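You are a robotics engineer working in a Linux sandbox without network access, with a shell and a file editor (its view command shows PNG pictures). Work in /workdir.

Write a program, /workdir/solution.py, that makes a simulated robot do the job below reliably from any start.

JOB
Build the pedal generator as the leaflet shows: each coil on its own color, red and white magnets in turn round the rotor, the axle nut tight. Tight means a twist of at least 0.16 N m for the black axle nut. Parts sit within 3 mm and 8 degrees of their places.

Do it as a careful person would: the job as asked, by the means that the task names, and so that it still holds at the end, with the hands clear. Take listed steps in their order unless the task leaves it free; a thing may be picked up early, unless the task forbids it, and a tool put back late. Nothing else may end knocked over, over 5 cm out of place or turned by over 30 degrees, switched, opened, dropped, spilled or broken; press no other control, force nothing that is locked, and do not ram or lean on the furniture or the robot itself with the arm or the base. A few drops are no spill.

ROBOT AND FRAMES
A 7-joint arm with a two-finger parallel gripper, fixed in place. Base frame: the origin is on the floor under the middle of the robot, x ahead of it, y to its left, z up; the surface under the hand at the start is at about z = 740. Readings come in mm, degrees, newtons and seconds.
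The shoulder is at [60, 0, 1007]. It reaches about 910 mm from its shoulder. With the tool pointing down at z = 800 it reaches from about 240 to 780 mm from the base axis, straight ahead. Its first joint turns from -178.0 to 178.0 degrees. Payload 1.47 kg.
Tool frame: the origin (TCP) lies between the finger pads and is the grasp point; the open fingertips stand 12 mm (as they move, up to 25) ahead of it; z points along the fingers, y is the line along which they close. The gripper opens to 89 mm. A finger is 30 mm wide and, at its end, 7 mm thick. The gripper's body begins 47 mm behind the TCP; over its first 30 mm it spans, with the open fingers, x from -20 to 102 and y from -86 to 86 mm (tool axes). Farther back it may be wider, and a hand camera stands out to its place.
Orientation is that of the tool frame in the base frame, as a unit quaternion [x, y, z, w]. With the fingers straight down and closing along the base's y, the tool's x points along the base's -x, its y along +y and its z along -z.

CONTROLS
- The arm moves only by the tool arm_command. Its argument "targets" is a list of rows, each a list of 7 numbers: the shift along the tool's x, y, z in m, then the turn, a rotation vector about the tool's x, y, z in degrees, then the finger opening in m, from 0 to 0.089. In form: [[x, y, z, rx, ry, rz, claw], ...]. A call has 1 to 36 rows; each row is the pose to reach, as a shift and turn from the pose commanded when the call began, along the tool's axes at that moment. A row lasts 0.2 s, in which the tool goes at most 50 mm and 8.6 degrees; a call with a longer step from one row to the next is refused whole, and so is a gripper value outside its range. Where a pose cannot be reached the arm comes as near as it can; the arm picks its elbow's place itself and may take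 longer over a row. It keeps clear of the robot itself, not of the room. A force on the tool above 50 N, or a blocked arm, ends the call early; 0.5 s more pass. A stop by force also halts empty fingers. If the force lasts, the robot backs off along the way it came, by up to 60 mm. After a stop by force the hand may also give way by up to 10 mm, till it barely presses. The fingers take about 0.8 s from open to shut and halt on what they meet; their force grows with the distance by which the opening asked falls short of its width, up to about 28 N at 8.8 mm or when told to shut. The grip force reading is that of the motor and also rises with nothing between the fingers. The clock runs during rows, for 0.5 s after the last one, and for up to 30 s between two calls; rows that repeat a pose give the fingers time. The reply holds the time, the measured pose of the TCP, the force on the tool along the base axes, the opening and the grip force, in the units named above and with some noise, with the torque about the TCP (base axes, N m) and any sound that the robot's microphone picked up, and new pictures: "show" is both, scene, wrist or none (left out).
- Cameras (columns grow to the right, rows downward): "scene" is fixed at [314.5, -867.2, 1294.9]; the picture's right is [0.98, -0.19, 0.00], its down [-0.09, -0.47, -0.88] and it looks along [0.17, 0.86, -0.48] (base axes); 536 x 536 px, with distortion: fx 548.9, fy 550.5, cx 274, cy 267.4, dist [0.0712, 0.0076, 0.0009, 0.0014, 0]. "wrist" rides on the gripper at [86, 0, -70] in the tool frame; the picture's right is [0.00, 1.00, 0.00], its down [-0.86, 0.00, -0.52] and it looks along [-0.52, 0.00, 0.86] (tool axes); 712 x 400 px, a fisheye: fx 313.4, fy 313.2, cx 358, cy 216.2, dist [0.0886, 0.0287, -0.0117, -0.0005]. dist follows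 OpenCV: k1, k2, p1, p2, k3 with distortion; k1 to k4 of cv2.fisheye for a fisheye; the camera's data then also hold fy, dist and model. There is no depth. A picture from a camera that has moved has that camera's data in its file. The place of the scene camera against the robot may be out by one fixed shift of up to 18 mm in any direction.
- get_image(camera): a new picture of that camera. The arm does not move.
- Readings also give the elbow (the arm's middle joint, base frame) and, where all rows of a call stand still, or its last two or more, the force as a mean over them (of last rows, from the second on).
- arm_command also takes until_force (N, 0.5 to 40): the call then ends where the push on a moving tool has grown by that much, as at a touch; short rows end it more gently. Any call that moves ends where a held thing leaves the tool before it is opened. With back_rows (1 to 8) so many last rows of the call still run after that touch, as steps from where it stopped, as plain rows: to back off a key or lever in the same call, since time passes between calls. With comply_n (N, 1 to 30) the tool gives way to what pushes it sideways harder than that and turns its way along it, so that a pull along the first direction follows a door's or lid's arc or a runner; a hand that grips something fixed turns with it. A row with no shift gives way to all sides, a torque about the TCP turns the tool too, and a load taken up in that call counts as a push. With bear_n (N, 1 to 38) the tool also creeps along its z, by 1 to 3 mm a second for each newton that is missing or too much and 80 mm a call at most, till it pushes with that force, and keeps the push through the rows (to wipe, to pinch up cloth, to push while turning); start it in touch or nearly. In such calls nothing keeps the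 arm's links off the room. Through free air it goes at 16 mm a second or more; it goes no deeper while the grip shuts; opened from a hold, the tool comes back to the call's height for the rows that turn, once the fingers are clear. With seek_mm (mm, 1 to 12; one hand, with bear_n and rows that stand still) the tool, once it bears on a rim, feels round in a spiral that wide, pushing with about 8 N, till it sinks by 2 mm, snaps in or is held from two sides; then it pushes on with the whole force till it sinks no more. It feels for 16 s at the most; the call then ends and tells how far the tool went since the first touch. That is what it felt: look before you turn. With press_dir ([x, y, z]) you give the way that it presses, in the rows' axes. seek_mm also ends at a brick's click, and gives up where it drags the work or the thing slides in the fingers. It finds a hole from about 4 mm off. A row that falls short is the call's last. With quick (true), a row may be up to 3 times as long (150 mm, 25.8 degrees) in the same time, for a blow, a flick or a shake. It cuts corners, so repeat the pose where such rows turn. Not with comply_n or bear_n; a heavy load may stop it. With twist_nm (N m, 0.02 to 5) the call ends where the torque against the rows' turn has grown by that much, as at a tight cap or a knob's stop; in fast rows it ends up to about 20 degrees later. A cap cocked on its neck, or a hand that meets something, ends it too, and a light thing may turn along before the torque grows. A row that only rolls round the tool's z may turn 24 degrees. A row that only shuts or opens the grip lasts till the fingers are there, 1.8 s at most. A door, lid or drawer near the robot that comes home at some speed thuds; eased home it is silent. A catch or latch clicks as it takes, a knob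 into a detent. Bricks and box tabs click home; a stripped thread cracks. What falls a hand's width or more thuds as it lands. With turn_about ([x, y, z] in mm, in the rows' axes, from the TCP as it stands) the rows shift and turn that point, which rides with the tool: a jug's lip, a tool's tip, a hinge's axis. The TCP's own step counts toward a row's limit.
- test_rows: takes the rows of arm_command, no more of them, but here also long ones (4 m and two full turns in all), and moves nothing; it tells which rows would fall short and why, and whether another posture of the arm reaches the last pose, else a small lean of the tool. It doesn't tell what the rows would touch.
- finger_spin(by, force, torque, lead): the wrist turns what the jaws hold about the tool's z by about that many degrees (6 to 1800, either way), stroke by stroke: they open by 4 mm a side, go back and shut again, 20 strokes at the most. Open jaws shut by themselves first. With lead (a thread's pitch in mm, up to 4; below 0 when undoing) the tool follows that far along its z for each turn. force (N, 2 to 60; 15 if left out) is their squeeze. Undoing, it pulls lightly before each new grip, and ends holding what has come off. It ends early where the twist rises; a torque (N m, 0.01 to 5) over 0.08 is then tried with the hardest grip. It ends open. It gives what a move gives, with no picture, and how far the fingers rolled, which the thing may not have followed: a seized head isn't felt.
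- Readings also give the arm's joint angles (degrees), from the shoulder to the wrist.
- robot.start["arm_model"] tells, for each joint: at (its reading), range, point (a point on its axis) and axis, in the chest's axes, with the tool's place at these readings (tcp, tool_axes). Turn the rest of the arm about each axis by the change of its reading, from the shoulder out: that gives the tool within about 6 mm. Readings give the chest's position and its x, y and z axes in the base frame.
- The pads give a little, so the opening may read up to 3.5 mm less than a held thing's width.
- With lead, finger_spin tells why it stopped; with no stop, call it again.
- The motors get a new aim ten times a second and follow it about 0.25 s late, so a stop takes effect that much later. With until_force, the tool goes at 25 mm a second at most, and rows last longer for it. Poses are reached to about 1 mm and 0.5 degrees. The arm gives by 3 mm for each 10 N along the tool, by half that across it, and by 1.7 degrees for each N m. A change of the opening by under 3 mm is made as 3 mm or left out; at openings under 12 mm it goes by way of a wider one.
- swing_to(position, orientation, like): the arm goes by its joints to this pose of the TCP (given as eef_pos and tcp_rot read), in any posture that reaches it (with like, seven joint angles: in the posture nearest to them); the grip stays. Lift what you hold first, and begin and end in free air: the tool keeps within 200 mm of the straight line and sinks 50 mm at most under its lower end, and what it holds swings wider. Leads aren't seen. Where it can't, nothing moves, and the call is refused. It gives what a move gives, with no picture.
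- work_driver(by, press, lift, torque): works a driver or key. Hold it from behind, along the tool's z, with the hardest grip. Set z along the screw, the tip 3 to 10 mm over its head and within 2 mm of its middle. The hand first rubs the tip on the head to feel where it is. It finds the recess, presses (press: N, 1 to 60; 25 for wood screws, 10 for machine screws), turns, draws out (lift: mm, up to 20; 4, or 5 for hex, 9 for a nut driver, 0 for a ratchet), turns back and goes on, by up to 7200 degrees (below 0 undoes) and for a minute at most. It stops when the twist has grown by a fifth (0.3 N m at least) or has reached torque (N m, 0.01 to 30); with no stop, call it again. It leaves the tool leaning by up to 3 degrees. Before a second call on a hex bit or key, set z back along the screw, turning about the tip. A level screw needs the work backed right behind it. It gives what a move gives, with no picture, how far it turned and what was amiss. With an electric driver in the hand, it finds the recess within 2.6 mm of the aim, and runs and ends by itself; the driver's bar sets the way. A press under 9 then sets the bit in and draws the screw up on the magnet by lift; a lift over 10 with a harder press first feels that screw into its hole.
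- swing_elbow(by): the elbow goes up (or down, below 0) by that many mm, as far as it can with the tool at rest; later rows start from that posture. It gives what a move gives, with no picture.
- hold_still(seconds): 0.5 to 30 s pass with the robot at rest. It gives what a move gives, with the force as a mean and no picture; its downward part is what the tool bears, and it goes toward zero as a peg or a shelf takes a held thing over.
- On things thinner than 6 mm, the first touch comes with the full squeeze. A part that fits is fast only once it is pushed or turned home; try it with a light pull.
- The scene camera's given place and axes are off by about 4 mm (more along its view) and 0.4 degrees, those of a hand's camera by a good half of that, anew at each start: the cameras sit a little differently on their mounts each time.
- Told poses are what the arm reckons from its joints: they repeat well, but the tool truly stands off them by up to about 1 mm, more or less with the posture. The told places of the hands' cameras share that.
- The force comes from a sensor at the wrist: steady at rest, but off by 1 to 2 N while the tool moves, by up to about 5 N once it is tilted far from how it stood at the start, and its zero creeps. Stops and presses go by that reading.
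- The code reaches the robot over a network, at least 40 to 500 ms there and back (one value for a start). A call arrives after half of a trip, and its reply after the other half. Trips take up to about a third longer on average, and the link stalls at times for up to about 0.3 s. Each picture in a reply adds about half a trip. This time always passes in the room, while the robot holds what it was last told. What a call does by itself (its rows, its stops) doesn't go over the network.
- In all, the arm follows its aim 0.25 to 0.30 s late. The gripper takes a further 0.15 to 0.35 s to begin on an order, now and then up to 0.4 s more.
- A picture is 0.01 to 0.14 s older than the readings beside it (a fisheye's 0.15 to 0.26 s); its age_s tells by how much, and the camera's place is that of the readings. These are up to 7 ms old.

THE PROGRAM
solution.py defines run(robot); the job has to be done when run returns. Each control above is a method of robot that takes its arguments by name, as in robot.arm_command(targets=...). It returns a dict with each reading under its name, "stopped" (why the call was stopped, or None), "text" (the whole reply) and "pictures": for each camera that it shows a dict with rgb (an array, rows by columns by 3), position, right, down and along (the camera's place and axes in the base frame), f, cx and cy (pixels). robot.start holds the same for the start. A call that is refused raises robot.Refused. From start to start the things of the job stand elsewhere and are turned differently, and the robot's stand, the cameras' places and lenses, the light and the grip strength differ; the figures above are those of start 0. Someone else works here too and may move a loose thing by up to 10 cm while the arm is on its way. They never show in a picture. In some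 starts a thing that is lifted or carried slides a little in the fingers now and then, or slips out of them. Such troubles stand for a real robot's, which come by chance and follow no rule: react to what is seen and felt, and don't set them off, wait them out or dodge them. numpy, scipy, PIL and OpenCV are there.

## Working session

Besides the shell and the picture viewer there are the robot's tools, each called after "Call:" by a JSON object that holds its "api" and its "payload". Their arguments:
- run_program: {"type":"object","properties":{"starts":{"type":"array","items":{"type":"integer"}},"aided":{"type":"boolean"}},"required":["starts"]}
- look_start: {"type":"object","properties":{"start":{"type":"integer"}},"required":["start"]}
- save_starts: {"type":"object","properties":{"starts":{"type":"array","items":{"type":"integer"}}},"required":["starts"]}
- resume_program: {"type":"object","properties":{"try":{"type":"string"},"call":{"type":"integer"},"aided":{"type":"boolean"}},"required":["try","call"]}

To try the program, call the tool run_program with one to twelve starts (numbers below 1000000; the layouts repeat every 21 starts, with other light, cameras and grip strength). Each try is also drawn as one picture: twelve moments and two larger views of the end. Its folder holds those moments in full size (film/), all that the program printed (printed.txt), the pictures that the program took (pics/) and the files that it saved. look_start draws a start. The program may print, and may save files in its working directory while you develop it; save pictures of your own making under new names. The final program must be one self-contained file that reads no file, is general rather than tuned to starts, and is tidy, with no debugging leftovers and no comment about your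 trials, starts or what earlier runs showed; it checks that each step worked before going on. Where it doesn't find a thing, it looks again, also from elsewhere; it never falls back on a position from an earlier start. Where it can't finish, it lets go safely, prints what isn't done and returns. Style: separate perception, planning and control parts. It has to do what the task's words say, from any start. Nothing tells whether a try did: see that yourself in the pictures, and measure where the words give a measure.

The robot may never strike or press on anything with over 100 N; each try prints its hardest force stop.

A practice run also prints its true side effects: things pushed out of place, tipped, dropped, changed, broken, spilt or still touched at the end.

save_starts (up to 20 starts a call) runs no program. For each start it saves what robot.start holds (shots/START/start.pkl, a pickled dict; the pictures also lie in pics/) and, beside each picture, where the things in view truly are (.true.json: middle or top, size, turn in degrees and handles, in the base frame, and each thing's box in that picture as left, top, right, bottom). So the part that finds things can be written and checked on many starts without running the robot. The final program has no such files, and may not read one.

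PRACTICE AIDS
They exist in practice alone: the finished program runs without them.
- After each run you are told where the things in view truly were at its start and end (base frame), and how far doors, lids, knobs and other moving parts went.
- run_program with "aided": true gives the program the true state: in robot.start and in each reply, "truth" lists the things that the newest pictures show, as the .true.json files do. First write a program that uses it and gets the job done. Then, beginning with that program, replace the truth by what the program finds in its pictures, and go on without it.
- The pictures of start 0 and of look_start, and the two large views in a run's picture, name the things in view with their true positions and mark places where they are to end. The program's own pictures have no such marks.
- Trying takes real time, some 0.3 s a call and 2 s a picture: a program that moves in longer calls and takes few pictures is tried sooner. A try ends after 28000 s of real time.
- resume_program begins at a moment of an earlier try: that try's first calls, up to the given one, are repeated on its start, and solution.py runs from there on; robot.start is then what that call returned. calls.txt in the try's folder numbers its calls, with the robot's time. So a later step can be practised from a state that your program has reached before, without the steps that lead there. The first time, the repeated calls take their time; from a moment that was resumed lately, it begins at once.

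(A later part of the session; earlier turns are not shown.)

```bash
cd /workdir/dev; cat see.py
```

```text
WORKSPACE, REACH = ((-120, -900), (960, 640)), 930
SURE, LIKELY, FAINT = 0.5, 0.33, 0.26   # agreements: a thing is found at once, for want of a better spot, or is still there
NUT_OVER = shift(z=NUT_COLLAR + NUT.height) @ turn("x", 180)    # turns the nut over and leaves its rim in place
LETTER = 0.2                # the least contrast of a magnet's letter


def stiffness(spread, axes=np.eye(3)):
    """How firmly a pose is known: spreads along and about these axes (mm, degrees), as an information matrix."""
    both = np.kron(np.eye(2), axes)
    return both @ np.diag(np.r_[spread[:3], np.radians(spread[3:])] ** -2.0) @ both.T


FLAT = stiffness((30, 30, 0.01, 0.01, 0.01, 30))
TILTED = stiffness((30, 30, 0.1, 15, 15, 30))
SLIDING = stiffness((1, 1, 0.01, 0.01, 0.01, 0.01))
GUIDED = stiffness((0.3, 0.3, 3, 0.5, 0.5, 2))
FREE = stiffness((30, 30, 30, 5, 5, 30))


def refine(shape, pose, view, prior, reaches=(3, 3, 2, 1.5, 1.2), blockers=(), expected=None, others=(), slack=2.2):
    """Fits a pose to the edges in a view; the prior holds it near the first pose, or near expected(pose).

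    Other views help to fix the turn; each of them may see the thing about `slack` pixels off."""
    first, slips = pose, np.zeros((1 + len(others), 2))
    prior = block_diag(prior, 1e6 * np.eye(2), np.eye(2 * len(others)) / slack ** 2)
    for reach in reaches:
        rows, offsets, strengths = [], [], []
        for k, one in enumerate((view, *others)):
            points, pixels, normals = one.outline(shape, pose, blockers)
            if len(points) >= 8:
                points = carry(pose, points)
                slopes = ((one.project(points + 0.1 * np.eye(3)[:, None]) - pixels) * normals).sum(-1).T * 10
                rows.append(np.hstack([slopes, np.cross(points - pose[:3, 3], slopes), np.kron(np.eye(len(slips))[k], normals)]))
                offset, strength = one.find_edges(pixels + slips[k], normals, reach)
                offsets.append(offset)
                strengths.append(strength)
        if not rows:
            break
        rows, offsets, strengths = map(np.concatenate, (rows, offsets, strengths))
        pull, step = prior @ np.r_[difference(expected(pose) if expected else first, pose), -slips.ravel()], np.zeros(len(prior))
        for _ in range(4):
            weights = strengths ** 2 / (1 + ((offsets - rows @ step) / (reach / 3)) ** 2)
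            step = np.linalg.solve(rows.T @ (rows * weights[:, None]) + prior, rows.T @ (weights * offsets) + pull)
        pose, slips = nudge(pose, step[:6]), slips + step[6:].reshape(-1, 2)
    return pose


def brass_band(view, pose):
    """How clearly (0 to 1) the bearing's brass cage shows between its two steel washers."""
    bearings = np.radians(azimuth(carry(invert(pose), view.eye)) + np.arange(-50, 51, 12.5))
    rings = [np.c_[np.cos(bearings), np.sin(bearings), 0 * bearings] * BEARING.radius + z * UP for z in (0.5, BEARING.height / 2, 8.5)]
    red, _, blue = view.sample(view.image, view.project(carry(pose, rings))).transpose(2, 0, 1)
    below, band, above = (red - blue) / (red + blue + 20)
    return np.clip(np.mean(band - np.maximum(below, above)) / 0.25, 0, 1)


def agreement(view, kind, pose, blockers=()):
    """How well the view shows this thing's edges and colour at this pose (0 to 1), and how much of it is in sight."""
    points, pixels, normals = view.outline(kind.shape, pose, blockers)
    if len(points) < 8:
        return 0.0, 0.0
    offsets, strengths = view.find_edges(pixels, normals, 1.5)
    edges = np.mean(strengths * np.exp(-(offsets / 0.9) ** 2))
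    colour = view.sample(view.colours[kind.colour], view.project(carry(pose, kind.inwards(points)))).mean()
    score = edges * (0.5 + min(colour, 0.5)) + (0.25 * brass_band(view, pose) if kind is BEARING else 0)
    return score, len(points) / len(kind.shape.visible(carry(invert(pose), view.eye))[0])


def mean_agreement(views, kind, pose, blockers=()):
    """The agreement of several views, each of which may see the thing a millimetre or two off; close ones count more."""
    scores, weights = np.array([agreement(view, kind, refine(kind.shape, pose, view, SLIDING, (3, 1.5), blockers), blockers)
                                for view in views]).T
    weights = weights * [(300 / np.linalg.norm(view.eye - pose[:3, 3])) ** 2 for view in views]
    return scores @ weights / (weights.sum() + 0.03)


def resting(kind, pose, level):
    """The pose, raised or lowered till the thing's lowest point is on this level."""
    return shift(z=level - lowest(kind, pose)) @ pose


def levelled(pose, level=TABLE):
    return shift(*pose[:2, 3], level) @ turn("z", azimuth(pose[:, 0]))


@cache
def stances(kind):
    """The ways a thing may rest on level 0 with its middle over the origin, and which of them are flat."""
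    spins = np.arange(0, 360 / kind.symmetry, 15 if kind.small else 5) if kind.symmetry else [0]
    poses, flat = [], []
    for tilt in kind.tilts:
        for bearing in range(0, 180 if tilt == 90 and kind is not NUT else 360, 15 if 20 < tilt < 160 else 45 if tilt % 180 else 360):
            for spin in spins:
                pose = turn("z", bearing) @ turn("x", tilt) @ turn("z", spin) @ shift(z=-kind.height / 2)
                poses.append(resting(kind, pose, 0))
                flat.append(tilt % 180 == 0 or (tilt == 90 and spin % 90 == 0))
    return np.array(poses), np.array(flat)


def scan(kind, poses, views, spot, radius, step):
    """Slides each pose over a grid round the spot; gives its best score and where that is."""
    grid = np.mgrid[-radius:radius + 0.1:step, -radius:radius + 0.1:step, 0:1].reshape(3, -1).T
    grid = grid[np.linalg.norm(grid, axis=1) <= radius + 0.1]
    axes, origins = poses[:, :3, :3], poses[:, :3, 3] + (*spot[:2], 0)
    total = np.zeros((len(poses), len(grid)))
    for view in views:
        which, sample = np.nonzero(kind.shape.facing(np.einsum("sji,sj->si", axes, view.eye - origins)))
        thinning = max(1, len(which) // (60 * len(poses)))
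        which, edges = which[::thinning], kind.shape.edges[sample[::thinning]]
        points, ahead, inner = (view.project(np.einsum("sij,sj->si", axes[which], local) + origins[which])
                                for local in (edges[:, 0], edges[:, 0] + 0.2 * edges[:, 1], kind.inwards(edges[:, 0])))
        direction = np.round(np.arctan2(*((ahead - points) * (1, -1)).T) * 8 / np.pi).astype(int) % 8
        height, width = view.rgb.shape[:2]
        slide = np.round(view.project(spot + grid) - view.project(spot)).astype(int) @ (1, width)
        firsts, counts = np.searchsorted(which, np.arange(len(poses))), np.bincount(which)[:, None]
        for image, pixels, plane, weight in ((view.edge_maps, points, direction, 1 / 255),
                                             (view.colours[kind.colour], inner, 0, 0.2)):
            index = np.round(pixels).astype(int) @ (1, width) + plane * height * width
            sums = [np.add.reduceat(image.take(index[:, None] + some, mode="clip"), firsts, dtype=np.int32)
                    for some in np.split(slide, range(16, len(slide), 16))]
            total += weight * np.hstack(sums) / counts
    return total.max(1), grid[total.argmax(1)] + (*spot[:2], 0)


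def nearest_views(views, kind, spot, blockers=()):
    """The closest views that show most of a thing at this spot."""
    rim = spot + np.c_[regular_polygon(12, kind.radius), np.zeros(12)]
    shares = [view.shows(rim, blockers).mean() for view in views]
    ranked = sorted((np.linalg.norm(view.eye - spot) / share ** 2, k)
                    for k, (view, share) in enumerate(zip(views, shares)) if share > 0.45)
    return [views[k] for distance, k in ranked[:3] if distance < 2.5 * ranked[0][0]]


def locate(kind, views, spot, radius, levels, blockers=(), doubt=lambda part: 0.0, hint=None):
    """The likeliest pose of a thing near the spot, and how well the views, the best one first, agree with it."""
    if not views:
        return None, 0.0
    poses, flat = stances(kind)
    level = np.r_[np.repeat(levels, flat.sum()), np.full((~flat).sum(), levels[0])]
    poses = np.concatenate([poses[flat]] * len(levels) + [poses[~flat]])
    poses[:, 2, 3] += level
    flat = np.arange(len(poses)) < flat.sum() * len(levels)
    fine = np.linalg.norm(views[0].eye - spot) < 230
    scores, places = scan(kind, poses, views[:1 if fine else 2], spot, radius, (1 if kind.small else 1.5) * (1.3 if fine else 2))
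    starts = [(frame(places[k]) @ poses[k], flat[k], level[k]) for group in [flat & (level == one) for one in levels] + [~flat]
              for k in [k for k in np.argsort(-scores) if group[k]][:3]]
    if kind is NUT:
        starts += [(resting(kind, pose @ NUT_OVER, ground), is_flat, ground) for pose, is_flat, ground in starts]
    results = []
    for start, is_flat, ground in starts + ([] if hint is None else [(hint, False, levels[0])]):
        def expected(pose):
            return resting(kind, frame(pose[:3, 3], start[:3, :3]) if is_flat else pose, ground)

        pose = refine(kind.shape, start, views[0], FLAT if is_flat else TILTED, blockers=blockers, expected=expected,
                      others=() if is_flat else views[1:])
        score = mean_agreement(views, kind, pose, blockers) - 0.025 * (not is_flat) - doubt(Part(kind, pose))
        if kind in MAGNETS:
            sides = [lettering(views, pose, normal) for normal in np.vstack([np.eye(3)[:2], -np.eye(3)[:2]])]
            score -= 0.1 * any(contrast > 1.5 * LETTER and quality > 0.6 for contrast, quality in sides)
        if kind is NUT:
            score -= 0.15 * wrong_face(views, pose)
        results.append((pose, score))
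    return max(results, key=lambda result: result[1])


def triangulate(kind, pose, views, blockers):
    """The pose, moved along the first view's line of sight to where all views agree with it best, and how well they do."""
    def support(one):
        scores, shares = np.array([agreement(view, kind, one, blockers) for view in views]).T
        return np.mean(scores * np.sqrt(shares))

    sight = Part(kind, pose).centre - views[0].eye
    poses = [frame(sight * rise / sight[2]) @ pose for rise in np.arange(-12, 22, 1.2)]
    pose = refine(kind.shape, max(poses, key=support), views[0], FREE, blockers=blockers, others=views[1:], slack=0.25)
    return pose, support(pose)


def lettering(views, pose, normal):
    """The contrast on the magnet's face with this normal in the view that shows it best, and how well that is."""
    half = np.array([11, 7, 8.5])
    patch = (np.mgrid[-1:1:9j, -1:1:9j, -1:1:9j].reshape(3, -1).T * (1 - np.abs(normal)) * (4.5, 4, 4)) + normal * half
    patch, best = carry(pose, patch + (0, 0, half[2])), (0.0, 0.0)
    for view in views:
        way = view.eye - patch.mean(0)
        quality = unit(way) @ pose[:3, :3] @ normal * 300 / np.linalg.norm(way)
        if quality > best[1] and view.shows(patch).all():
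            dark, bright = np.percentile(view.sample(view.image, view.project(patch))[..., 1], (8, 92))
            best = (bright - dark) / (bright + 30), quality
    return best


def letter_up(views, pose):
    """The magnet's pose with its z out of the lettered end."""
    (top, top_seen), (bottom, bottom_seen) = lettering(views, pose, UP), lettering(views, pose, -UP)
    right = top > LETTER if top_seen > bottom_seen else bottom < LETTER
    return pose if right else pose @ shift(z=17) @ turn("x", 180)


def wrong_face(views, pose):
    """How clearly (0 to 1) the nut's face that is seen best belies this pose: its top is plain, its underside has a collar."""
    eyes = carry(invert(pose), [view.eye for view in views]) - (0, 0, NUT.height / 2)
    best = np.argmax(np.abs(eyes[:, 2]) / (eyes * eyes).sum(1))
    view, facing = views[best], unit(eyes[best])[2]
    rings = [np.c_[regular_polygon(24, radius), np.full(24, NUT.height if facing > 0 else NUT_COLLAR)] for radius in (6.5, 8, 9.5, 11)]
    shade = view.sample(view.image, view.project(carry(pose, rings))).mean(-1)
    roughness = np.percentile(np.abs(np.diff(shade, axis=0)), 88) / (np.median(shade) + 10)
    collar = np.interp(roughness, (0.07, 0.18), (0, 1))
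    return (collar if facing > 0 else 1 - collar) * np.interp(abs(facing), (0.3, 0.6), (0, 1))


def held_pose(kind, expected, view, blockers, proof):
    """The pose of a part in the fingers: about as it was taken, unless another pose fits the view better by `proof`."""
    def fit(pose):
        """How well the edges fit that run from finger to finger; those along the fingers look alike in all poses."""
        _, pixels, normals = view.outline(kind.shape, pose, blockers)
        if len(pixels) < 8:
            return 0.0
        offsets, strengths = view.find_edges(pixels, normals, 1.5)
        return np.average(strengths * np.exp(-(offsets / 1.4) ** 2), weights=normals[:, 1] ** 2 + 1e-6)

    closing = view.told_tool[:3, 1]
    down = unit(closing * closing[2] - UP)
    axes, reaches = np.c_[np.cross(closing, down), closing, down], (5, 4, 3, 2, 1.5, 1.2)
    firm = refine(kind.shape, expected, view, stiffness((0.8, 1, 0.6, 0.5, 1.5, 1.5), axes), reaches, blockers)
    loose = stiffness((0.8, 1, 5, 0.5, 6, 1.5), axes)
    pose = max((refine(kind.shape, frame(way * down) @ expected, view, loose, reaches, blockers) for way in (0, 2.5, 5, 7.5)), key=fit)
    gain, slide = fit(pose) - fit(firm), difference(pose, expected)[:3] @ down
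    note("    slide %.1f tilt %.1f gain %.2f" % (slide, np.degrees(difference(pose, expected)[3:] @ closing), gain))
    return pose if gain > proof or (gain > 0.08 and slide > 3.6) else firm


def camera_correction(sightings):
    """The change of the camera's seat on the hand with which these sightings (view, pose) of the stator agree best."""
    def misfit(unknown):
        correction, stator = nudge(np.eye(4), unknown[:6]), shift(*unknown[6:8], TABLE) @ turn("z", unknown[8])
        errors = [difference(view.told @ correction @ invert(view.pose) @ pose, stator) / (0.7, 0.7, 0.5, 0.004, 0.004, 0.003)
                  for view, pose in sightings]
        return np.concatenate(errors + [unknown[:6] / (1.3, 1.3, 4, 0.0025, 0.0025, 0.0025)])

    last = sightings[-1][1]
    return nudge(np.eye(4), least_squares(misfit, np.r_[np.zeros(6), last[:2, 3], azimuth(last[:, 0])], loss="soft_l1", f_scale=2).x[:6])


class Floor:
    """A map of the table in cells of 2 mm, which tells how many of the views show a colour at each cell."""

    def __init__(self, views, low, high, z):
        self.low, self.views = np.array(low[:2], float), views
        x, y = np.mgrid[low[0]:high[0]:2.0, low[1]:high[1]:2.0]
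        self.points = np.dstack([x, y, np.full(x.shape, z)])
        self.pixels = [view.project(self.points).astype(np.float32) for view in views]
        self.weights = [view.shows(self.points) * (400 / np.linalg.norm(self.points - view.eye, axis=-1)) ** 2 for view in views]
        self.cover = sum(self.weights)

    def share(self, colour):
        seen = sum(view.sample(view.colours[colour], pixels) * weights
< truncated lines 257-315 >
...-150), (300, across.max() + 5, 330)).moved(base)


class Scene:
    """What is known of the table: the views taken, the parts found and what stands in the way."""

    def __init__(self):
        self.views, self.correction = [], np.eye(4)
        self.stator, self.parts, self.boards, self.fixtures = None, [], [], []
        self.table_edge = None
        self.misses = []    # parts that weren't where they had been seen

    def add(self, view):
        for old in self.views[:-2]:
            old.compact()
        view.remount(self.correction)
        self.views.append(view)

    def of_kind(self, kind):
        return [part for part in self.parts if part.kind is kind]

    def solids(self, without=(), margin=0.0):
        own = [solid.grown(margin) for part in (self.stator, *self.parts) if part not in without for solid in part.solids]
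        return own + self.boards + self.fixtures

    def blockers(self, part, spot):
        """The solids of other parts that could hide something at this spot."""
        return [solid for other in (self.stator, *self.parts) if other is not part
                and np.linalg.norm(other.centre - spot) < other.kind.radius + 70 for solid in other.solids]

    def base(self, kind):
        return self.stator if kind is STATOR else self.of_kind(kind)[0]

    def loose(self, kind):
        return [part for part in self.of_kind(kind) if part.base is None]

    def missing(self):
        return [kind for kind in LOOSE_KINDS if len(self.of_kind(kind)) < kind.count]

    def on_axle(self, part):
        return np.linalg.norm((part.centre - self.stator.centre)[:2]) < 3 and part.tilt < 8 and part.bottom < TABLE + AXLE_TOP

    def riders(self, base):
        """The parts that are fitted to the base, or to a part that is."""
        return [part for part in self.parts if part.base and base in (part.base, part.base.base)]

    def assembly(self, base):
        """The base with what rides on it, as one kind of thing. On the stator, the riders only hide edges."""
        shape, riders = Shape(), self.riders(base)
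        covered = any(part.kind is COVER for part in riders)
        for part in (base, *riders):
            pose = invert(base.pose) @ part.pose
            if base is self.stator and part is not base:
                shape.solids += [solid.moved(pose) for solid in part.kind.shape.solids]
            elif not (covered and part.kind in MAGNETS):
                shape.include(HUB if covered and part.kind is ROTOR else part.kind.shape, pose)
        return replace(base.kind, shape=shape)

    def displace(self, base, pose):
        pose = levelled(pose, base.pose[2, 3])
        for part in self.riders(base):
            part.pose = pose @ invert(base.pose) @ part.pose
        base.pose = pose

    def miscoloured(self, rotor, pose, view, blockers):
        """With the rotor at this pose, the share of its pockets in sight that show red though they hold no red magnet."""
        spots = np.c_[regular_polygon(8, POCKET_RADIUS + 8), np.full(8, POCKET_FLOOR + RED_MAGNET.height)]
        reds = [part.centre for part in self.of_kind(RED_MAGNET) if part.base]
        plain = [all(np.linalg.norm(red - spot) > 16 for red in reds) for spot in carry(rotor.pose, spots)]
        covers = [solid for part in self.riders(rotor) if part.kind not in MAGNETS for solid in part.solids]
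        seen = view.shows(carry(pose, spots), [*blockers, *covers, *rotor.solids])
        red = view.sample(view.colours["red"], view.project(carry(pose, spots))) > 0
        return (seen & red & plain).sum() / (seen.sum() + 1)

    def track(self, view, with_rotor=False, blockers=(), thorough=False):
        """Takes the pose of the stator, and of the rotor on it, from a new view; tells whether it is about where it was."""
        for base in [self.stator] + self.of_kind(ROTOR) * with_rotor:
            kind, fits = self.assembly(base), []
            for spin in [0] if base is self.stator else sorted(range(-90, 90, 5), key=abs):
                pose = refine(kind.shape, base.pose @ turn("z", spin), view, FLAT, (6, 4, 3, 2, 1.5, 1.2), blockers)
                score, in_sight = agreement(view, kind, pose, blockers)
                if base is not self.stator:
                    score -= 0.4 * self.miscoloured(base, pose, view, blockers)
                fits.append((score - min(abs(spin), 10) * (0.002 if thorough else 0.006) - abs(spin) / 2500, pose))
                if spin == 0 and not thorough and (score > 0.4 or len(self.riders(base)) > 8):
                    break
            score, pose = max(fits, key=lambda fit: fit[0])
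            note("  " + kind.name, difference(pose, base.pose)[[0, 1, 5]] * (1, 1, 57), "%.2f %.2f" % (score, in_sight), len(fits))
            if score > (LIKELY if base is self.stator else FAINT):
                self.displace(base, pose)
            elif base is self.stator and in_sight > 0.1:
                return False
        return True

    def seated(self, kind, base, place, views):
        """Tells whether the views show a part of this kind at this place, and if so counts it as fitted to the base."""
        blockers, fits = self.blockers(None, place[:3, 3]), []
        unsure = (place[2, 3] - base.pose[2, 3]) / 30       # pixels; the higher above the base, the less sure the place
        for view in views:
            pose = refine(kind.shape, place, view, GUIDED, (3 + unsure, 3 + unsure / 2, 2 + unsure / 3, 1.5, 1.2), blockers)
            score, in_sight = agreement(view, kind, pose, blockers)
            note("  seated", difference(pose, place) * (1, 1, 1, 57, 57, 57), "%.2f %.2f" % (score, in_sight))
            fits.append((score * (np.linalg.norm(difference(pose, place)[:3]) < 3), in_sight, azimuth(pose[:, 0])))
        scores, shares, spins = np.array(fits).T
        if scores @ shares <= LIKELY * shares.sum():
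            return False
        self.parts.append(Part(kind, frame(place[:3, 3]) @ turn("z", spins[scores.argmax()]), base=base))
        return True

    def sight_stator(self, view, low, high):
        """The stator's pose as this view alone shows it, or None."""
        kind = self.assembly(self.stator) if self.stator else STATOR
        covered = any(rotor.base for rotor in self.of_kind(ROTOR))
        floor = Floor([view], low, high, PLATE)
        for spot in floor.peaks(replace(STATOR, colour="generator"))[:3] if covered else floor.gatherings(("black", *COILS), 75):
            pose, _ = locate(STATOR, nearest_views([view], STATOR, spot), spot, 30, (TABLE,))
            if pose is not None:
                ray = (pose[:3, 3] - view.eye) / np.linalg.norm(pose[:3, 3] - view.eye)
                fits = [refine(kind.shape, frame(depth * ray) @ pose, view, FREE, (4, 3, 2, 1.5, 1.2)) for depth in (-10, -5, 0, 5, 10)]
                pose = max(fits, key=lambda fit: agreement(view, kind, fit)[0])
                score, in_sight = agreement(view, kind, pose)
                if score > SURE and in_sight > 0.4:
                    return pose

    def calibrate(self, near):
        """Finds the stator in each view, and corrects the camera's seat by the sightings that agree most."""
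        sightings = [(view, self.sight_stator(view, near - 220, near + 220)) for view in self.views]
        sightings = [(view, pose) for view, pose in sightings if pose is not None]
        if not sightings:
            return False
        groups = [[one for one in sightings if np.linalg.norm(difference(one[1], pose)[:3]) < 15] for _, pose in sightings]
        group = max(groups, key=len)
        group = [(view, spun_towards(pose, group[0][1], STATOR.symmetry)) for view, pose in group]
        self.correction = camera_correction(group)
        view, pose = sightings[-1]
        pose = view.told @ self.correction @ invert(view.pose) @ pose
        for one in self.views:
            one.remount(self.correction)
        self.stator = Part(STATOR, refine(STATOR.shape, levelled(pose), view, FLAT))
        return True

    def map_table(self):
        """Finds the boards, the cloth, the leaflet and the edge of the table in all the views."""
        floor = Floor(self.views, *WORKSPACE, BOARD - 2)
        wood, table = floor.share("wood"), floor.share("table")
        bare = cv2.morphologyEx(np.uint8(wood + table > 0.6), cv2.MORPH_OPEN, np.ones((15, 15)))
        self.table_edge = cv2.convexHull(np.float32(np.vstack(floor.blobs(bare, 15000))))
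        self.boards = [box_round(points, BOARD) for points in floor.blobs(self.on_table(floor, 6) & (wood > 0.6), 12000)]
        self.fixtures = [box_round(points, TABLE + 50) for points in floor.blobs(floor.share("teal") > 0.6, 5000)]
        far = np.linalg.norm(floor.points[..., :2], axis=-1) > 500
        paper = cv2.morphologyEx(np.uint8(far & (floor.share("white") > 0.4)), cv2.MORPH_CLOSE, np.ones((5, 5)))
        ahead = [points for points in floor.blobs(paper, 5000) if np.ptp(points, axis=0).max() > 200]
        self.fixtures += [leaflet_solid(points, self.stator.centre) for points in ahead[:1]]

    def on_table(self, floor, margin):
        corners = np.int32((self.table_edge[:, 0] - floor.low)[:, ::-1] / 2)
        return cv2.erode(cv2.fillConvexPoly(np.zeros(floor.cover.shape, np.uint8), corners, 1), np.ones((margin + 1,) * 2)) > 0

    def doubt(self, part):
        """How unlikely it is that a part rests like this, given the boards, the stator's plate and where it was sought in vain."""
        plate = self.stator.solids[0]
        misses = sum(one.kind is part.kind and np.linalg.norm(one.centre - part.centre) < 12 for one in self.misses)
        sunk = -plate.distance(carry(part.pose, part.kind.shape.edges[:, 0])).min()
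        inset = -min(solid.distance_in_plan(part.centre) for solid in (plate, *self.boards))
        doubt = 0.05 * misses + 0.1 * max(sunk - 3.5, 0)
        if part.astray:
            return doubt
        if not part.flat:
            return doubt + 0.1 * (inset > 5 or inset < -part.kind.radius - 8)
        return doubt + 0.15 * (inset < -3 if part.bottom > BOARD - 1 else inset > 0)

    def lying(self, kind, floor):
        """Likely poses, with their scores, of unknown parts of this kind on the table or a board."""
        known = [solid for part in (self.stator, *self.parts) for solid in part.solids]
        allowed = self.on_table(floor, 20) & floor.outside(known, 4) & floor.outside(self.fixtures, 14)
        allowed &= np.linalg.norm(floor.points[..., :2], axis=-1) < REACH
        found = []
        for spot in floor.peaks(kind, allowed):
            if sum(score > SURE for _, score in found) >= kind.count - len(self.of_kind(kind)):
                break
            blockers = self.blockers(None, spot)
            views = nearest_views(floor.views, kind, spot, blockers)
            found.append(locate(kind, views, spot, 14 if kind.small else 22, (TABLE, BOARD), blockers, self.doubt))
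        return found

    def fallen(self, kind, views, near, shaft):
        """Likely poses, with their scores, of a part that lies on another near this point, or is stuck at a spot of the shaft."""
        solids = [solid for part in (self.stator, *self.parts) if part.bottom > BOARD + 2 or not part.kind.small for solid in part.solids]
        pitch, found = 14 if kind.small else 26, []
        tiles = near + np.mgrid[-146:147:pitch, -146:147:pitch, 0:1].reshape(3, -1).T
        tiles[:, 2] = np.max([(solid.distance_in_plan(tiles) < 0) * solid.corners()[:, 2].max() for solid in solids], 0)
        disc = np.c_[np.vstack([regular_polygon(12, kind.radius * share) for share in (0.4, 0.8)]), np.full(24, kind.height / 2)]
        for spot in (*tiles[tiles[:, 2] > TABLE], *shaft):
            for view in nearest_views(views, kind, spot + UP * kind.height / 2, solids):
                if view.sample(view.colours[kind.colour], view.project(spot + disc)).mean() > 0.25:
                    pose, score = locate(kind, [view], spot, 0.75 * pitch, spot[2:], solids)
                    if score > LIKELY:
                        pose, score = triangulate(kind, pose, sorted(views, key=lambda one: one is not view), solids)
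                        found.append((pose, score - self.doubt(Part(kind, pose))))
        [note("  fallen?", Part(kind, pose).centre, "tilt %.0f score %.2f" % (Part(kind, pose).tilt, score)) for pose, score in sorted(found, key=lambda one: -one[1])[:6]]
        return found

    def adopt(self, kind, fits, views, least):
        """Adds the parts of this kind that are missing, at the best of these poses."""
        for pose, score in sorted(fits, key=lambda fit: -fit[1]):
            if score > least and kind in self.missing():
                part = Part(kind, letter_up(views, pose) if kind in MAGNETS else pose, self.views.index(views[0]))
                rivals = [other for other in self.parts if other.base is None or other.kind is kind]
                if all(np.linalg.norm(part.centre - other.centre) > 13 for other in rivals):
                    self.parts.append(part)
                    note("  found", kind.name, part.centre, "tilt %.0f score %.2f" % (part.tilt, score))

    def find_parts(self, views, low, high, least=LIKELY, elsewhere=None):
        """Adds the missing parts that these views show on the table, unless a pose from elsewhere (by kind) is likelier."""
        floor = Floor(views, low, high, BOARD + 8)
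        for kind in self.missing():
            self.adopt(kind, self.lying(kind, floor) + (elsewhere or {}).get(kind, []), views, least)

    def refit(self, part, view):
        """Takes a loose part's pose from a new view; tells whether it is still about where it was."""
        views, blockers = self.views[part.since:], self.blockers(part, part.centre)
        others = nearest_views([one for one in views if one is not view], part.kind, part.centre, blockers)
        levels = [part.bottom] if part.astray else (TABLE, BOARD)
        pose, _ = locate(part.kind, [view] + others[:2], part.centre, 6, levels, blockers, self.doubt, None if part.flat else part.pose)
        score, in_sight = agreement(view, part.kind, pose, blockers)
        note("refit", part.kind.name, Part(part.kind, pose).centre - part.centre, "tilt %.0f>%.0f score %.2f %.2f" % (part.tilt, Part(part.kind, pose).tilt, score, in_sight))
        if score > FAINT:
            part.pose = letter_up(views, pose) if part.kind in MAGNETS else pose
        return score > FAINT

    def ring_colours(self):
        """The colour of the ring round each post."""
        def vote(post, colour):
            ring = carry(self.stator.pose, np.c_[post + regular_polygon(16, 16), np.full(16, PLATE - TABLE)])
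            return sum(view.sample(view.colours[colour], view.project(ring)) @ view.shows(ring).astype(float) for view in views)

        views = [view for view in self.views if agreement(view, STATOR, self.stator.pose)[0] > LIKELY]
        return [max(COILS, key=lambda colour: vote(post, colour)) for post in POSTS]
```

```bash
cd /workdir/dev; cat job.py
```

```text
# Where the camera goes to see the table: ahead of and beside the stator, its height, its bearing and the hand's lean.
SURVEY = [(-110, 70, 260, 145, -5), (-150, 240, 290, 115, 24), (90, 320, 290, 70, 22), (100, 90, 280, 25, 12),
          (-90, 0, 280, 0, 15), (60, -70, 270, -25, 28), (90, -320, 290, -70, 22), (-150, -240, 290, -115, 24),
          (-110, -70, 260, -145, -5)]
PITCH, TIGHT = 1.25, 0.16
PATIENCE = 1800             # seconds, after which a step that keeps failing is given up
FORCES = {NUT: 6, COVER: 10, PULLEY: 10}    # the push at which a part counts as stuck, where it is less than 15 N


class Builder:
    """Builds the generator step by step, and looks whether each step has worked."""

    def __init__(self, robot):
        self.scene = Scene()
        self.arm = Arm(robot, self.scene)
        self.planner = Planner(self.arm.kinematics, self.scene)
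        self.shoulder = self.arm.kinematics.shoulder
        self.held = self.grip = self.first_grip = None
        self.tight = False
        self.lead = None    # where a part that has gone was last known, and the first view since

    @property
    def held_at(self):
        """The pose of the part in the fingers."""
        return self.arm.pose @ invert(self.grip.tool)

    # Moving

    def move(self, poses, claw=None, look=False, **options):
        """Runs through the poses; tells whether the arm stopped at a touch that was asked for."""
        stopped = self.arm.follow(poses, claw, look, **options)
        note("  move", stopped, difference(self.arm.pose, poses[-1]) * (1, 1, 1, 57, 57, 57), self.arm.reading["joint angles"]) if not options and (stopped or np.abs(difference(self.arm.pose, poses[-1]) * (1, 1, 1, 57, 57, 57)).max() > 2.5) else 0
        if self.held and self.arm.opening < self.grip.width - 5:
            name, self.held, self.lead = self.held.kind.name, None, (self.arm.pose[:3, 3], len(self.scene.views))
            raise Trouble(f"the {name} has slipped out of the fingers")
        if stopped and not options:
            raise Trouble("the arm has met something")
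        return bool(stopped)

    def hover(self, tool, opening):
        """The pose above this one from which the hand and its load can travel."""
        load = [carry(invert(self.grip.tool), self.held.kind.shape.edges[::5, 0])] if self.held else []
        return raised(tool, opening, TRAVEL_FLOOR, UP if self.held else way_out(tool), load), load

    def go_over(self, goal, claw=None, look=False):
        """Rises and goes over everything to the goal."""
        arm = self.arm
        top, load = self.hover(arm.aim, arm.opening)
        poses = [top] if top[2, 3] > arm.aim[2, 3] + 1 else []
        if poses and claw:
            self.move([poses.pop()])
        self.move(poses + self.planner.route((*poses, arm.aim)[0], goal, arm.roll_to(goal), arm.opening, load), claw, look)

    def unwind(self, goal):
        """Takes the hand high up near the base, and there the arm into the plain posture with the wrist as the goal needs it."""
        heading = azimuth(self.arm.aim[:3, 3] - self.shoulder)
        rest = shift(*self.shoulder[:2], TRAVEL_FLOOR + 150) @ turn("z", heading) @ shift(420)
        bearing = wrap(azimuth(self.arm.aim[:, 0]) - heading)
        self.go_over(rest @ hand_axes(bearing))
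        for one in (-self.arm.kinematics.solve(goal)[0][0, 6], bearing, 0):
            if self.arm.swing(rest @ hand_axes(np.clip(one, -140, 140))):
                break

    def travel(self, goal, claw=None, slack=np.inf):
        """Goes to the goal and takes a view there. The arm is unwound if it is wound up beyond the slack or falls short."""
        for again in (False, True):
            if again or self.arm.wound_up > slack:
                self.unwind(goal)
            self.go_over(goal, claw, look=True)
            if self.arm.is_at(goal):
                break
        return self.arm.view()

    # Looking

    def look_from(self, camera):
        """Takes a view with the camera as near to this pose as the arm can bring it."""
        tool = camera @ frame(-CAMERA_SEAT)
        outward = unit((tool[:3, 3] - self.shoulder) * (1, 1, 0))
        tools = [frame(outward * step) @ tool for step in sorted(range(-300, 200, 20), key=abs)]
        for one, reached in zip(tools, self.arm.kinematics.solve(tools)[1]):
            if reached and hand_clear(one, WIDE, self.scene.fixtures):
                return self.travel(one, None if self.held else WIDE)
        return self.scene.views[-1]

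    def look_at(self, spot, bearing, close=False):
        stance = shift(80, 0, 235) @ hand_axes(0) if close else shift(0, 0, 290) @ hand_axes(0, 15)
        return self.look_from(shift(*spot[:2], TABLE) @ turn("z", azimuth(spot - self.shoulder) + bearing) @ stance)

    def look_around(self, centre, skew=0.0):
        side = -np.sign(self.arm.reading["joint angles"][6])
        centre = shift(*centre[:2], TABLE) @ turn("z", azimuth(centre - self.shoulder) + skew)
        for ahead, beside, height, bearing, lean in SURVEY:
            self.look_from(centre @ shift(ahead, side * beside, height) @ hand_axes(side * bearing, lean))

    def sight_stator(self, spots):
        """The stator's pose from the last view, or else from a view of one of these spots."""
        for spot in (None, *spots):
            view = self.scene.views[-1] if spot is None else self.look_at(spot, 20)
            pose = self.scene.sight_stator(view, *WORKSPACE)
            if pose is not None:
                return pose
        raise Trouble("the stator is nowhere to be seen")

    def survey(self):
        scene = self.scene
        self.arm.view()
        centre = self.sight_stator([turn("z", bearing)[:3, 0] * 620 for bearing in (-10, -45, 25, -75)])[:3, 3]
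        for skew in (0, 20, -20):
            self.look_around(centre, skew)
            if scene.stator or scene.calibrate(centre):
                scene.map_table()
                scene.find_parts(scene.views[-len(SURVEY):], *WORKSPACE)
                if not scene.missing():
                    break
        if not scene.stator:
            raise Trouble("the stator is nowhere to be seen")

    def track(self, seat, view, blockers=(), thorough=False):
        """Brings the generator's pose up to date; if it has been moved, looks for it anew and says so."""
        scene = self.scene
        if scene.track(view, seat.base is ROTOR, blockers, thorough):
            return True
        centre = scene.stator.centre
        self.look_at(centre, -30)
        pose = levelled(self.sight_stator([centre + (*step, 0) for step in regular_polygon(3, 80)]))
        scene.displace(scene.stator, spun_towards(pose, scene.stator.pose, STATOR.symmetry))
        scene.track(scene.views[-1], seat.base is ROTOR, thorough=True)
        return False

    def search(self, seat):
        """Looks for a missing part where it was last known, and then all over the table; tells if it sits in its seat."""
        scene, kind, base, fallen = self.scene, seat.kind, self.scene.base(seat.base), {}
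        (spot, first), self.lead = self.lead or (scene.stator.centre, len(scene.views)), None
        on_generator = np.linalg.norm((spot - scene.stator.centre)[:2]) < 150
        spot, side = scene.stator.centre if on_generator else spot, -np.sign(self.arm.wrist_roll) or 1
        views = [self.look_at(spot, side * bearing, close=True) for bearing in (110, 0, -110)]
        if on_generator:
            scene.track(views[1], seat.base is ROTOR, thorough=True)
            if (kind is not NUT or self.tight) and scene.seated(kind, base, base.pose @ seat.pose, views):
                return True
        if self.tight:
            raise Trouble("the tight nut isn't seen in its place")
        first = min(first, len(scene.views) - 1)
        scene.find_parts(scene.views[first:], spot - 250, spot + 250, SURE)
        if kind in scene.missing():
            shaft = (base.pose @ seat.pose)[:3, 3] + np.outer(np.arange(0, seat.entry + 8, 12), UP)
            fallen[kind] = scene.fallen(kind, views, spot, shaft if on_generator else ())
            scene.adopt(kind, fallen[kind], views, SURE)
        if kind in scene.missing():
            self.look_around(scene.stator.centre, wrap(7.0 * len(scene.views), 50))
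            scene.find_parts(scene.views[first:], *WORKSPACE, LIKELY if self.planner.round < 4 else FAINT, fallen)
        return False

    def fit_in_hand(self, view, wary=False):
        """Takes the held part's pose in the fingers from a view; if wary, a faint sign that it has moved there counts too."""
        kind, tool = self.held.kind, self.arm.pose
        before = tool @ invert(self.first_grip.tool)
        blockers = self.scene.blockers(None, before[:3, 3])
        self.held.pose = held_pose(kind, before, view, blockers, 0.09 if wary else 0.2)
        note("  in hand", difference(invert(tool) @ self.held.pose, invert(self.grip.tool)) * (1, 1, 1, 57, 57, 57), "%.2f %.2f" % agreement(view, kind, self.held.pose, blockers))
        self.grip = Grip(invert(self.held.pose) @ tool, self.grip.width)
        if np.linalg.norm(difference(self.held.pose, before)[:3]) > 3:
            self.first_grip = self.grip

    # Handling

    def miss(self, part, why):
        """Gives up what is known of a loose part, so that it is sought anew."""
        self.scene.parts.remove(part)
        self.scene.misses.append(part)
        self.lead = part.centre, len(self.scene.views)
        return Trouble(why)

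    def pick(self, seat):
        scene, arm = self.scene, self.arm
        parts = sorted(scene.loose(seat.kind), key=lambda one: -one.since)
        if not parts:
            raise Trouble(f"no {seat.kind.name} is found")
        parts = [one for one in parts if one.astray] or parts
        part, transfer = self.planner.fetch(parts, seat)
        if not transfer:
            raise self.miss(parts[0], f"there is no way to take the {seat.kind.name}")
        for _ in range(3):
            view = self.travel(self.hover(transfer.pick, transfer.gap)[0], transfer.gap + 10, slack=70)
            if not scene.refit(part, view):
                raise self.miss(part, f"the {part.kind.name} isn't where it was")
            _, transfer = self.planner.fetch([part], seat)
            if not transfer:
                raise Trouble(f"the {part.kind.name} can't be taken as it lies")
            if np.degrees(np.linalg.norm(difference(transfer.pick, arm.pose)[3:])) < 40:
                break
        else:
            self.travel(self.hover(transfer.pick, transfer.gap)[0])
        pick, width = transfer.pick, transfer.grip.width
        self.move([self.hover(pick, transfer.gap)[0], frame(way_out(pick) * 18) @ pick], transfer.gap)
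        part.since = len(scene.views)
        if self.move([pick], until_force=8) and np.linalg.norm(difference(arm.pose, pick)[:3]) > 2.5:
            self.planner.failures.append(pick)
            raise self.miss(part, f"the fingers have met something on their way to the {part.kind.name}")
        note("  at pick", difference(arm.pose, pick) * (1, 1, 1, 57, 57, 57), arm.reading["joint angles"])
        self.move([arm.aim] * 2, 0)
        note("  grip", arm.opening, arm.reading["gripper_force"], arm.reading["wrist_force"], arm.reading["ft_torque"], "straight", transfer.grip.straight)
        if abs(arm.opening - width) > 3.5:
            self.move([arm.aim] * 2, transfer.gap)
            raise self.miss(part, f"the fingers have not closed on the {part.kind.name} as they should")
        pose = pick @ invert(transfer.grip.tool)
        pose = pose if part.kind.small else spun_towards(pose, part.pose)
        scene.parts.remove(part)
        self.held = part
        self.grip = self.first_grip = Grip(invert(pose) @ arm.pose, width)

    def let_go(self, slack):
        """Opens the fingers, rises clear and takes a view."""
        part, self.held, arm = self.held, None, self.arm
        part.pose, part.since = self.held_at, len(self.scene.views)
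        self.move([arm.aim] * 2, self.grip.width + slack)
        self.move([self.hover(arm.aim, arm.opening)[0]], look=True)
        return part, arm.view()

    def put_aside(self):
        """Sets the held part down on a spare spot of the table."""
        choices = list(self.planner.spare_goals(self.held))
        choices += [(frame(UP * 4) @ goals, costs) for goals, costs in choices]
        for seen in (False, True):
            tool = self.planner.place(self.grip, choices, self.arm.wrist_roll)
            if tool is None:
                raise Trouble(f"there is no way to set the {self.held.kind.name} down")
            if not seen:
                choices.insert(0, (np.array([tool @ invert(self.grip.tool)]), [0]))
                self.fit_in_hand(self.travel(self.hover(tool, self.grip.width)[0]))
        top = self.hover(tool, self.grip.width)[0]
        self.move(self.planner.route(self.arm.aim, top, self.arm.roll_to(top), self.grip.width) + [frame(UP * 12) @ tool])
        self.move([frame(UP * height) @ tool for height in (4, 2, 0, -2, -4)], until_force=3)
        note("  set down", bool(self.arm.reading["stopped"]), difference(self.arm.pose, tool)[:3])
        self.scene.parts.append(self.let_go(10)[0])

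    def goal(self, seat, view, thorough=False):
        """The pose at which the held part is to be let go, from a view of it and of its seat."""
        self.held.pose = self.held_at
        if not self.track(seat, view, self.held.solids, thorough):
            raise Trouble("the stator isn't where it was")
        goal = frame(UP * seat.drop) @ self.scene.base(seat.base).pose @ seat.pose
        return spun_towards(goal, self.held.pose, seat.symmetry)

    def feel_for_wall(self, dipped, slid):
        """Slides the held part from the one pose towards the other till it bears there; gives how far off that pose it is."""
        way = unit((slid - dipped)[:3, 3])
        for reach in (8, 2.5, 2.5):
            start = frame(difference(self.held_at, dipped)[:3] * (1, 1, 0)) @ dipped @ self.grip.tool
            self.move([frame(way * step) @ start for step in np.arange(0, reach, 0.8)], until_force=5)
            note("  wall", bool(self.arm.reading["stopped"]), difference(self.held_at, slid)[:3], self.arm.reading["wrist_force"])
            if np.linalg.norm(difference(self.arm.pose, start)[:2]) < 0.4:
                break
        return frame(difference(self.held_at, slid)[:3] * (1, 1, 0))

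    def lead_in(self, way, entry):
        """Dips the held part in at the entry; gives the poses that take it upright into the hole."""
        self.move([entry @ way.pose(0, -4) @ self.grip.tool])
        self.move([entry @ way.pose(0, dip) @ self.grip.tool for dip in np.arange(-2, 7 if way.by_touch else 5, 1.2)], until_force=3)
        dip = -carry(invert(entry) @ self.held_at, (*way.pivot, 0))[2]
        note("  dip %.1f" % dip, bool(self.arm.reading["stopped"]))
        stages = [(stage, dip) for stage in (0.33, 0.67, 1, 1.25, 1.5, 1.75, 2)]
        if way.by_touch:
            entry = self.feel_for_wall(entry @ way.pose(0, dip), entry @ way.pose(1, dip)) @ entry
            stages = [(stage, dip - 0.8) for stage in (1.2, 1.4, 1.6, 1.8, 2)]
        return [entry @ way.pose(*stage) for stage in (*stages, (2, dip + 1.5), (2.5, dip + 3.5), (3, dip + 3.5))]

    def lower(self, seat, goal, attempt):
        """Brings the held part down into its seat; gives how far above the goal it has stopped."""
        entry = frame(UP * (seat.entry - seat.drop)) @ goal
        if ways := self.planner.lead_ins(seat.kind, entry, self.grip):
            *poses, middle = self.lead_in(ways[attempt % len(ways)], entry)
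            poses.append(frame(UP * (goal[2, 3] - 2 - middle[2, 3])) @ middle)
        else:
            aside = frame(turn("z", 120 * attempt)[:3, 0] * (0.9 if attempt > 1 else 0))
            self.move([aside @ frame(UP * 3) @ entry @ self.grip.tool])
            poses = [aside @ (entry if seat.kind is NUT else goal)]
            poses += [] if seat.drop else [frame(UP * -3) @ poses[0]]
        self.move([pose @ self.grip.tool for pose in poses], until_force=FORCES.get(seat.kind, 15))
        note("  down", bool(self.arm.reading["stopped"]), difference(self.held_at, goal) * (1, 1, 1, 57, 57, 57), self.arm.reading["wrist_force"], self.arm.reading["ft_torque"])
        return self.held_at[2, 3] - goal[2, 3]

    def insert(self, seat, tool):
        """Puts the held part into its seat, in a new way each time that it sticks."""
        for attempt in range(5):
            view = self.travel(self.hover(tool, self.grip.width)[0])
            self.fit_in_hand(view, wary=attempt % 2 == 1)
            goal = self.goal(seat, view, thorough=attempt > 0)
            above = frame(UP * (seat.entry - seat.drop + 6)) @ goal @ self.grip.tool
            look = seat.base is ROTOR or attempt > 0
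            self.move([frame(UP * (self.arm.aim[2, 3] - above[2, 3])) @ above, above], look=look)
            if look:
                goal = self.goal(seat, self.arm.view())
            if self.lower(seat, goal, attempt) < (seat.entry if seat.kind is NUT else 2.5):
                return
            tool = goal @ self.grip.tool
        self.put_aside()
        raise Trouble(f"the {seat.kind.name} doesn't go into its place")

    def start_nut(self):
        """Turns the held nut onto its thread with a light push."""
        nut = self.arm.aim @ invert(self.grip.tool)
        rolls = np.arange(0, min(200, 165 - self.arm.wrist_roll), 8)
        self.move([nut @ turn("z", -roll) @ self.grip.tool for roll in (0, *rolls[1:])], bear_n=5)

    def tighten(self):
        """Screws the nut down as long as it sinks, and tries its twist; then the hand rises and takes a view."""
        arm, part, self.held = self.arm, self.held, None
        self.move([arm.aim] * 2, self.grip.width + 10)
        centred = shift(*self.scene.stator.centre[:2], arm.pose[2, 3]) @ hand_axes(azimuth(arm.pose[:, 0]))
        note("  centre", difference(centred, arm.pose)[:3], arm.pose[2, 3])
        self.move([centred])
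        height = centred[2, 3]
        for _ in range(5):
            if arm.spin(PITCH, 1.6 * TIGHT):
                self.move([arm.aim] * 2, 0)
                self.tight = self.move([arm.aim @ turn("z", roll) for roll in np.arange(0.7, 20, 0.7)], twist_nm=1.25 * TIGHT)
                note("  twist", self.tight, arm.reading["ft_torque"], arm.opening)
                self.move([arm.aim] * 2, self.grip.width + 14)
            if self.tight or not centred[2, 3] - 11 < arm.pose[2, 3] < height - PITCH:
                break
            height = arm.pose[2, 3]
        self.move([self.hover(arm.aim, arm.opening)[0]], look=True)
        return part, arm.view()

    def confirm(self, seat, part, view):
        """Checks that the part sits in its seat, and that the nut is tight."""
        base, self.lead = self.scene.base(seat.base), (part.centre, len(self.scene.views))
        if seat.kind is NUT and not self.tight:
            raise Trouble("the nut doesn't come tight")
        in_view = self.track(seat, view, part.solids)
        if not in_view or not self.scene.seated(seat.kind, base, spun_towards(base.pose @ seat.pose, part.pose, seat.symmetry), [view]):
            raise Trouble(f"the {seat.kind.name} isn't seen in its place")
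        self.lead = None

    def fit(self, seat):
        """Fetches a part and puts it into this seat."""
        for attempt in range(20):
            self.planner.round = attempt
            try:
                if not self.held:
                    if (self.lead or not self.scene.loose(seat.kind)) and self.search(seat):
                        return
                    self.pick(seat)
                    if seat.kind is NUT and self.scene.on_axle(self.held):
                        return self.confirm(seat, *self.tighten())
                roll = -100 if seat.kind is NUT else self.arm.wrist_roll
                tool = self.planner.place(self.grip, [self.planner.seat_goals(seat)], roll) if self.grip.straight else None
                if tool is None:
                    self.put_aside()
                    continue
                self.insert(seat, tool)
                if seat.kind is not NUT:
                    return self.confirm(seat, *self.let_go(4))
                self.start_nut()
                return self.confirm(seat, *self.tighten())
            except Trouble as trouble:
                if self.arm.reading["time_s"] > PATIENCE:
                    raise
                print(f"Trying again: {trouble}.")
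        raise Trouble(f"the {seat.kind.name} could not be fitted")

    def withdraw(self):
        """Sets down what is still in the hand, and takes the hand clear."""
        arm = self.arm
        if self.held:
            with suppress(Trouble):
                self.put_aside()
        if self.held:
            self.move([frame(UP * (TABLE - arm.aim[2, 3])) @ arm.aim], until_force=4)
            self.let_go(10)
        top = self.hover(arm.aim, arm.opening)[0]
        arm.follow([frame(UP * (max(top[2, 3] - arm.aim[2, 3], 0) + 60)) @ arm.aim])


def run(robot):
    builder, undone = Builder(robot), [kind.name for kind in LOOSE_KINDS]
    try:
        builder.survey()
        seats = plan_seats(builder.scene, builder.shoulder)
        undone = [seat.kind.name for seat in seats]
        for seat in seats:
            builder.fit(seat)
            undone.pop(0)
        print("The generator is built, and its nut is tight.")
    except Exception as trouble:    # whatever has gone wrong, the hand is to let go safely
        print(f"Stopped: {trouble}. Not done: {', '.join(undone)}.")
    with suppress(Trouble, robot.Refused):
        builder.withdraw()
```

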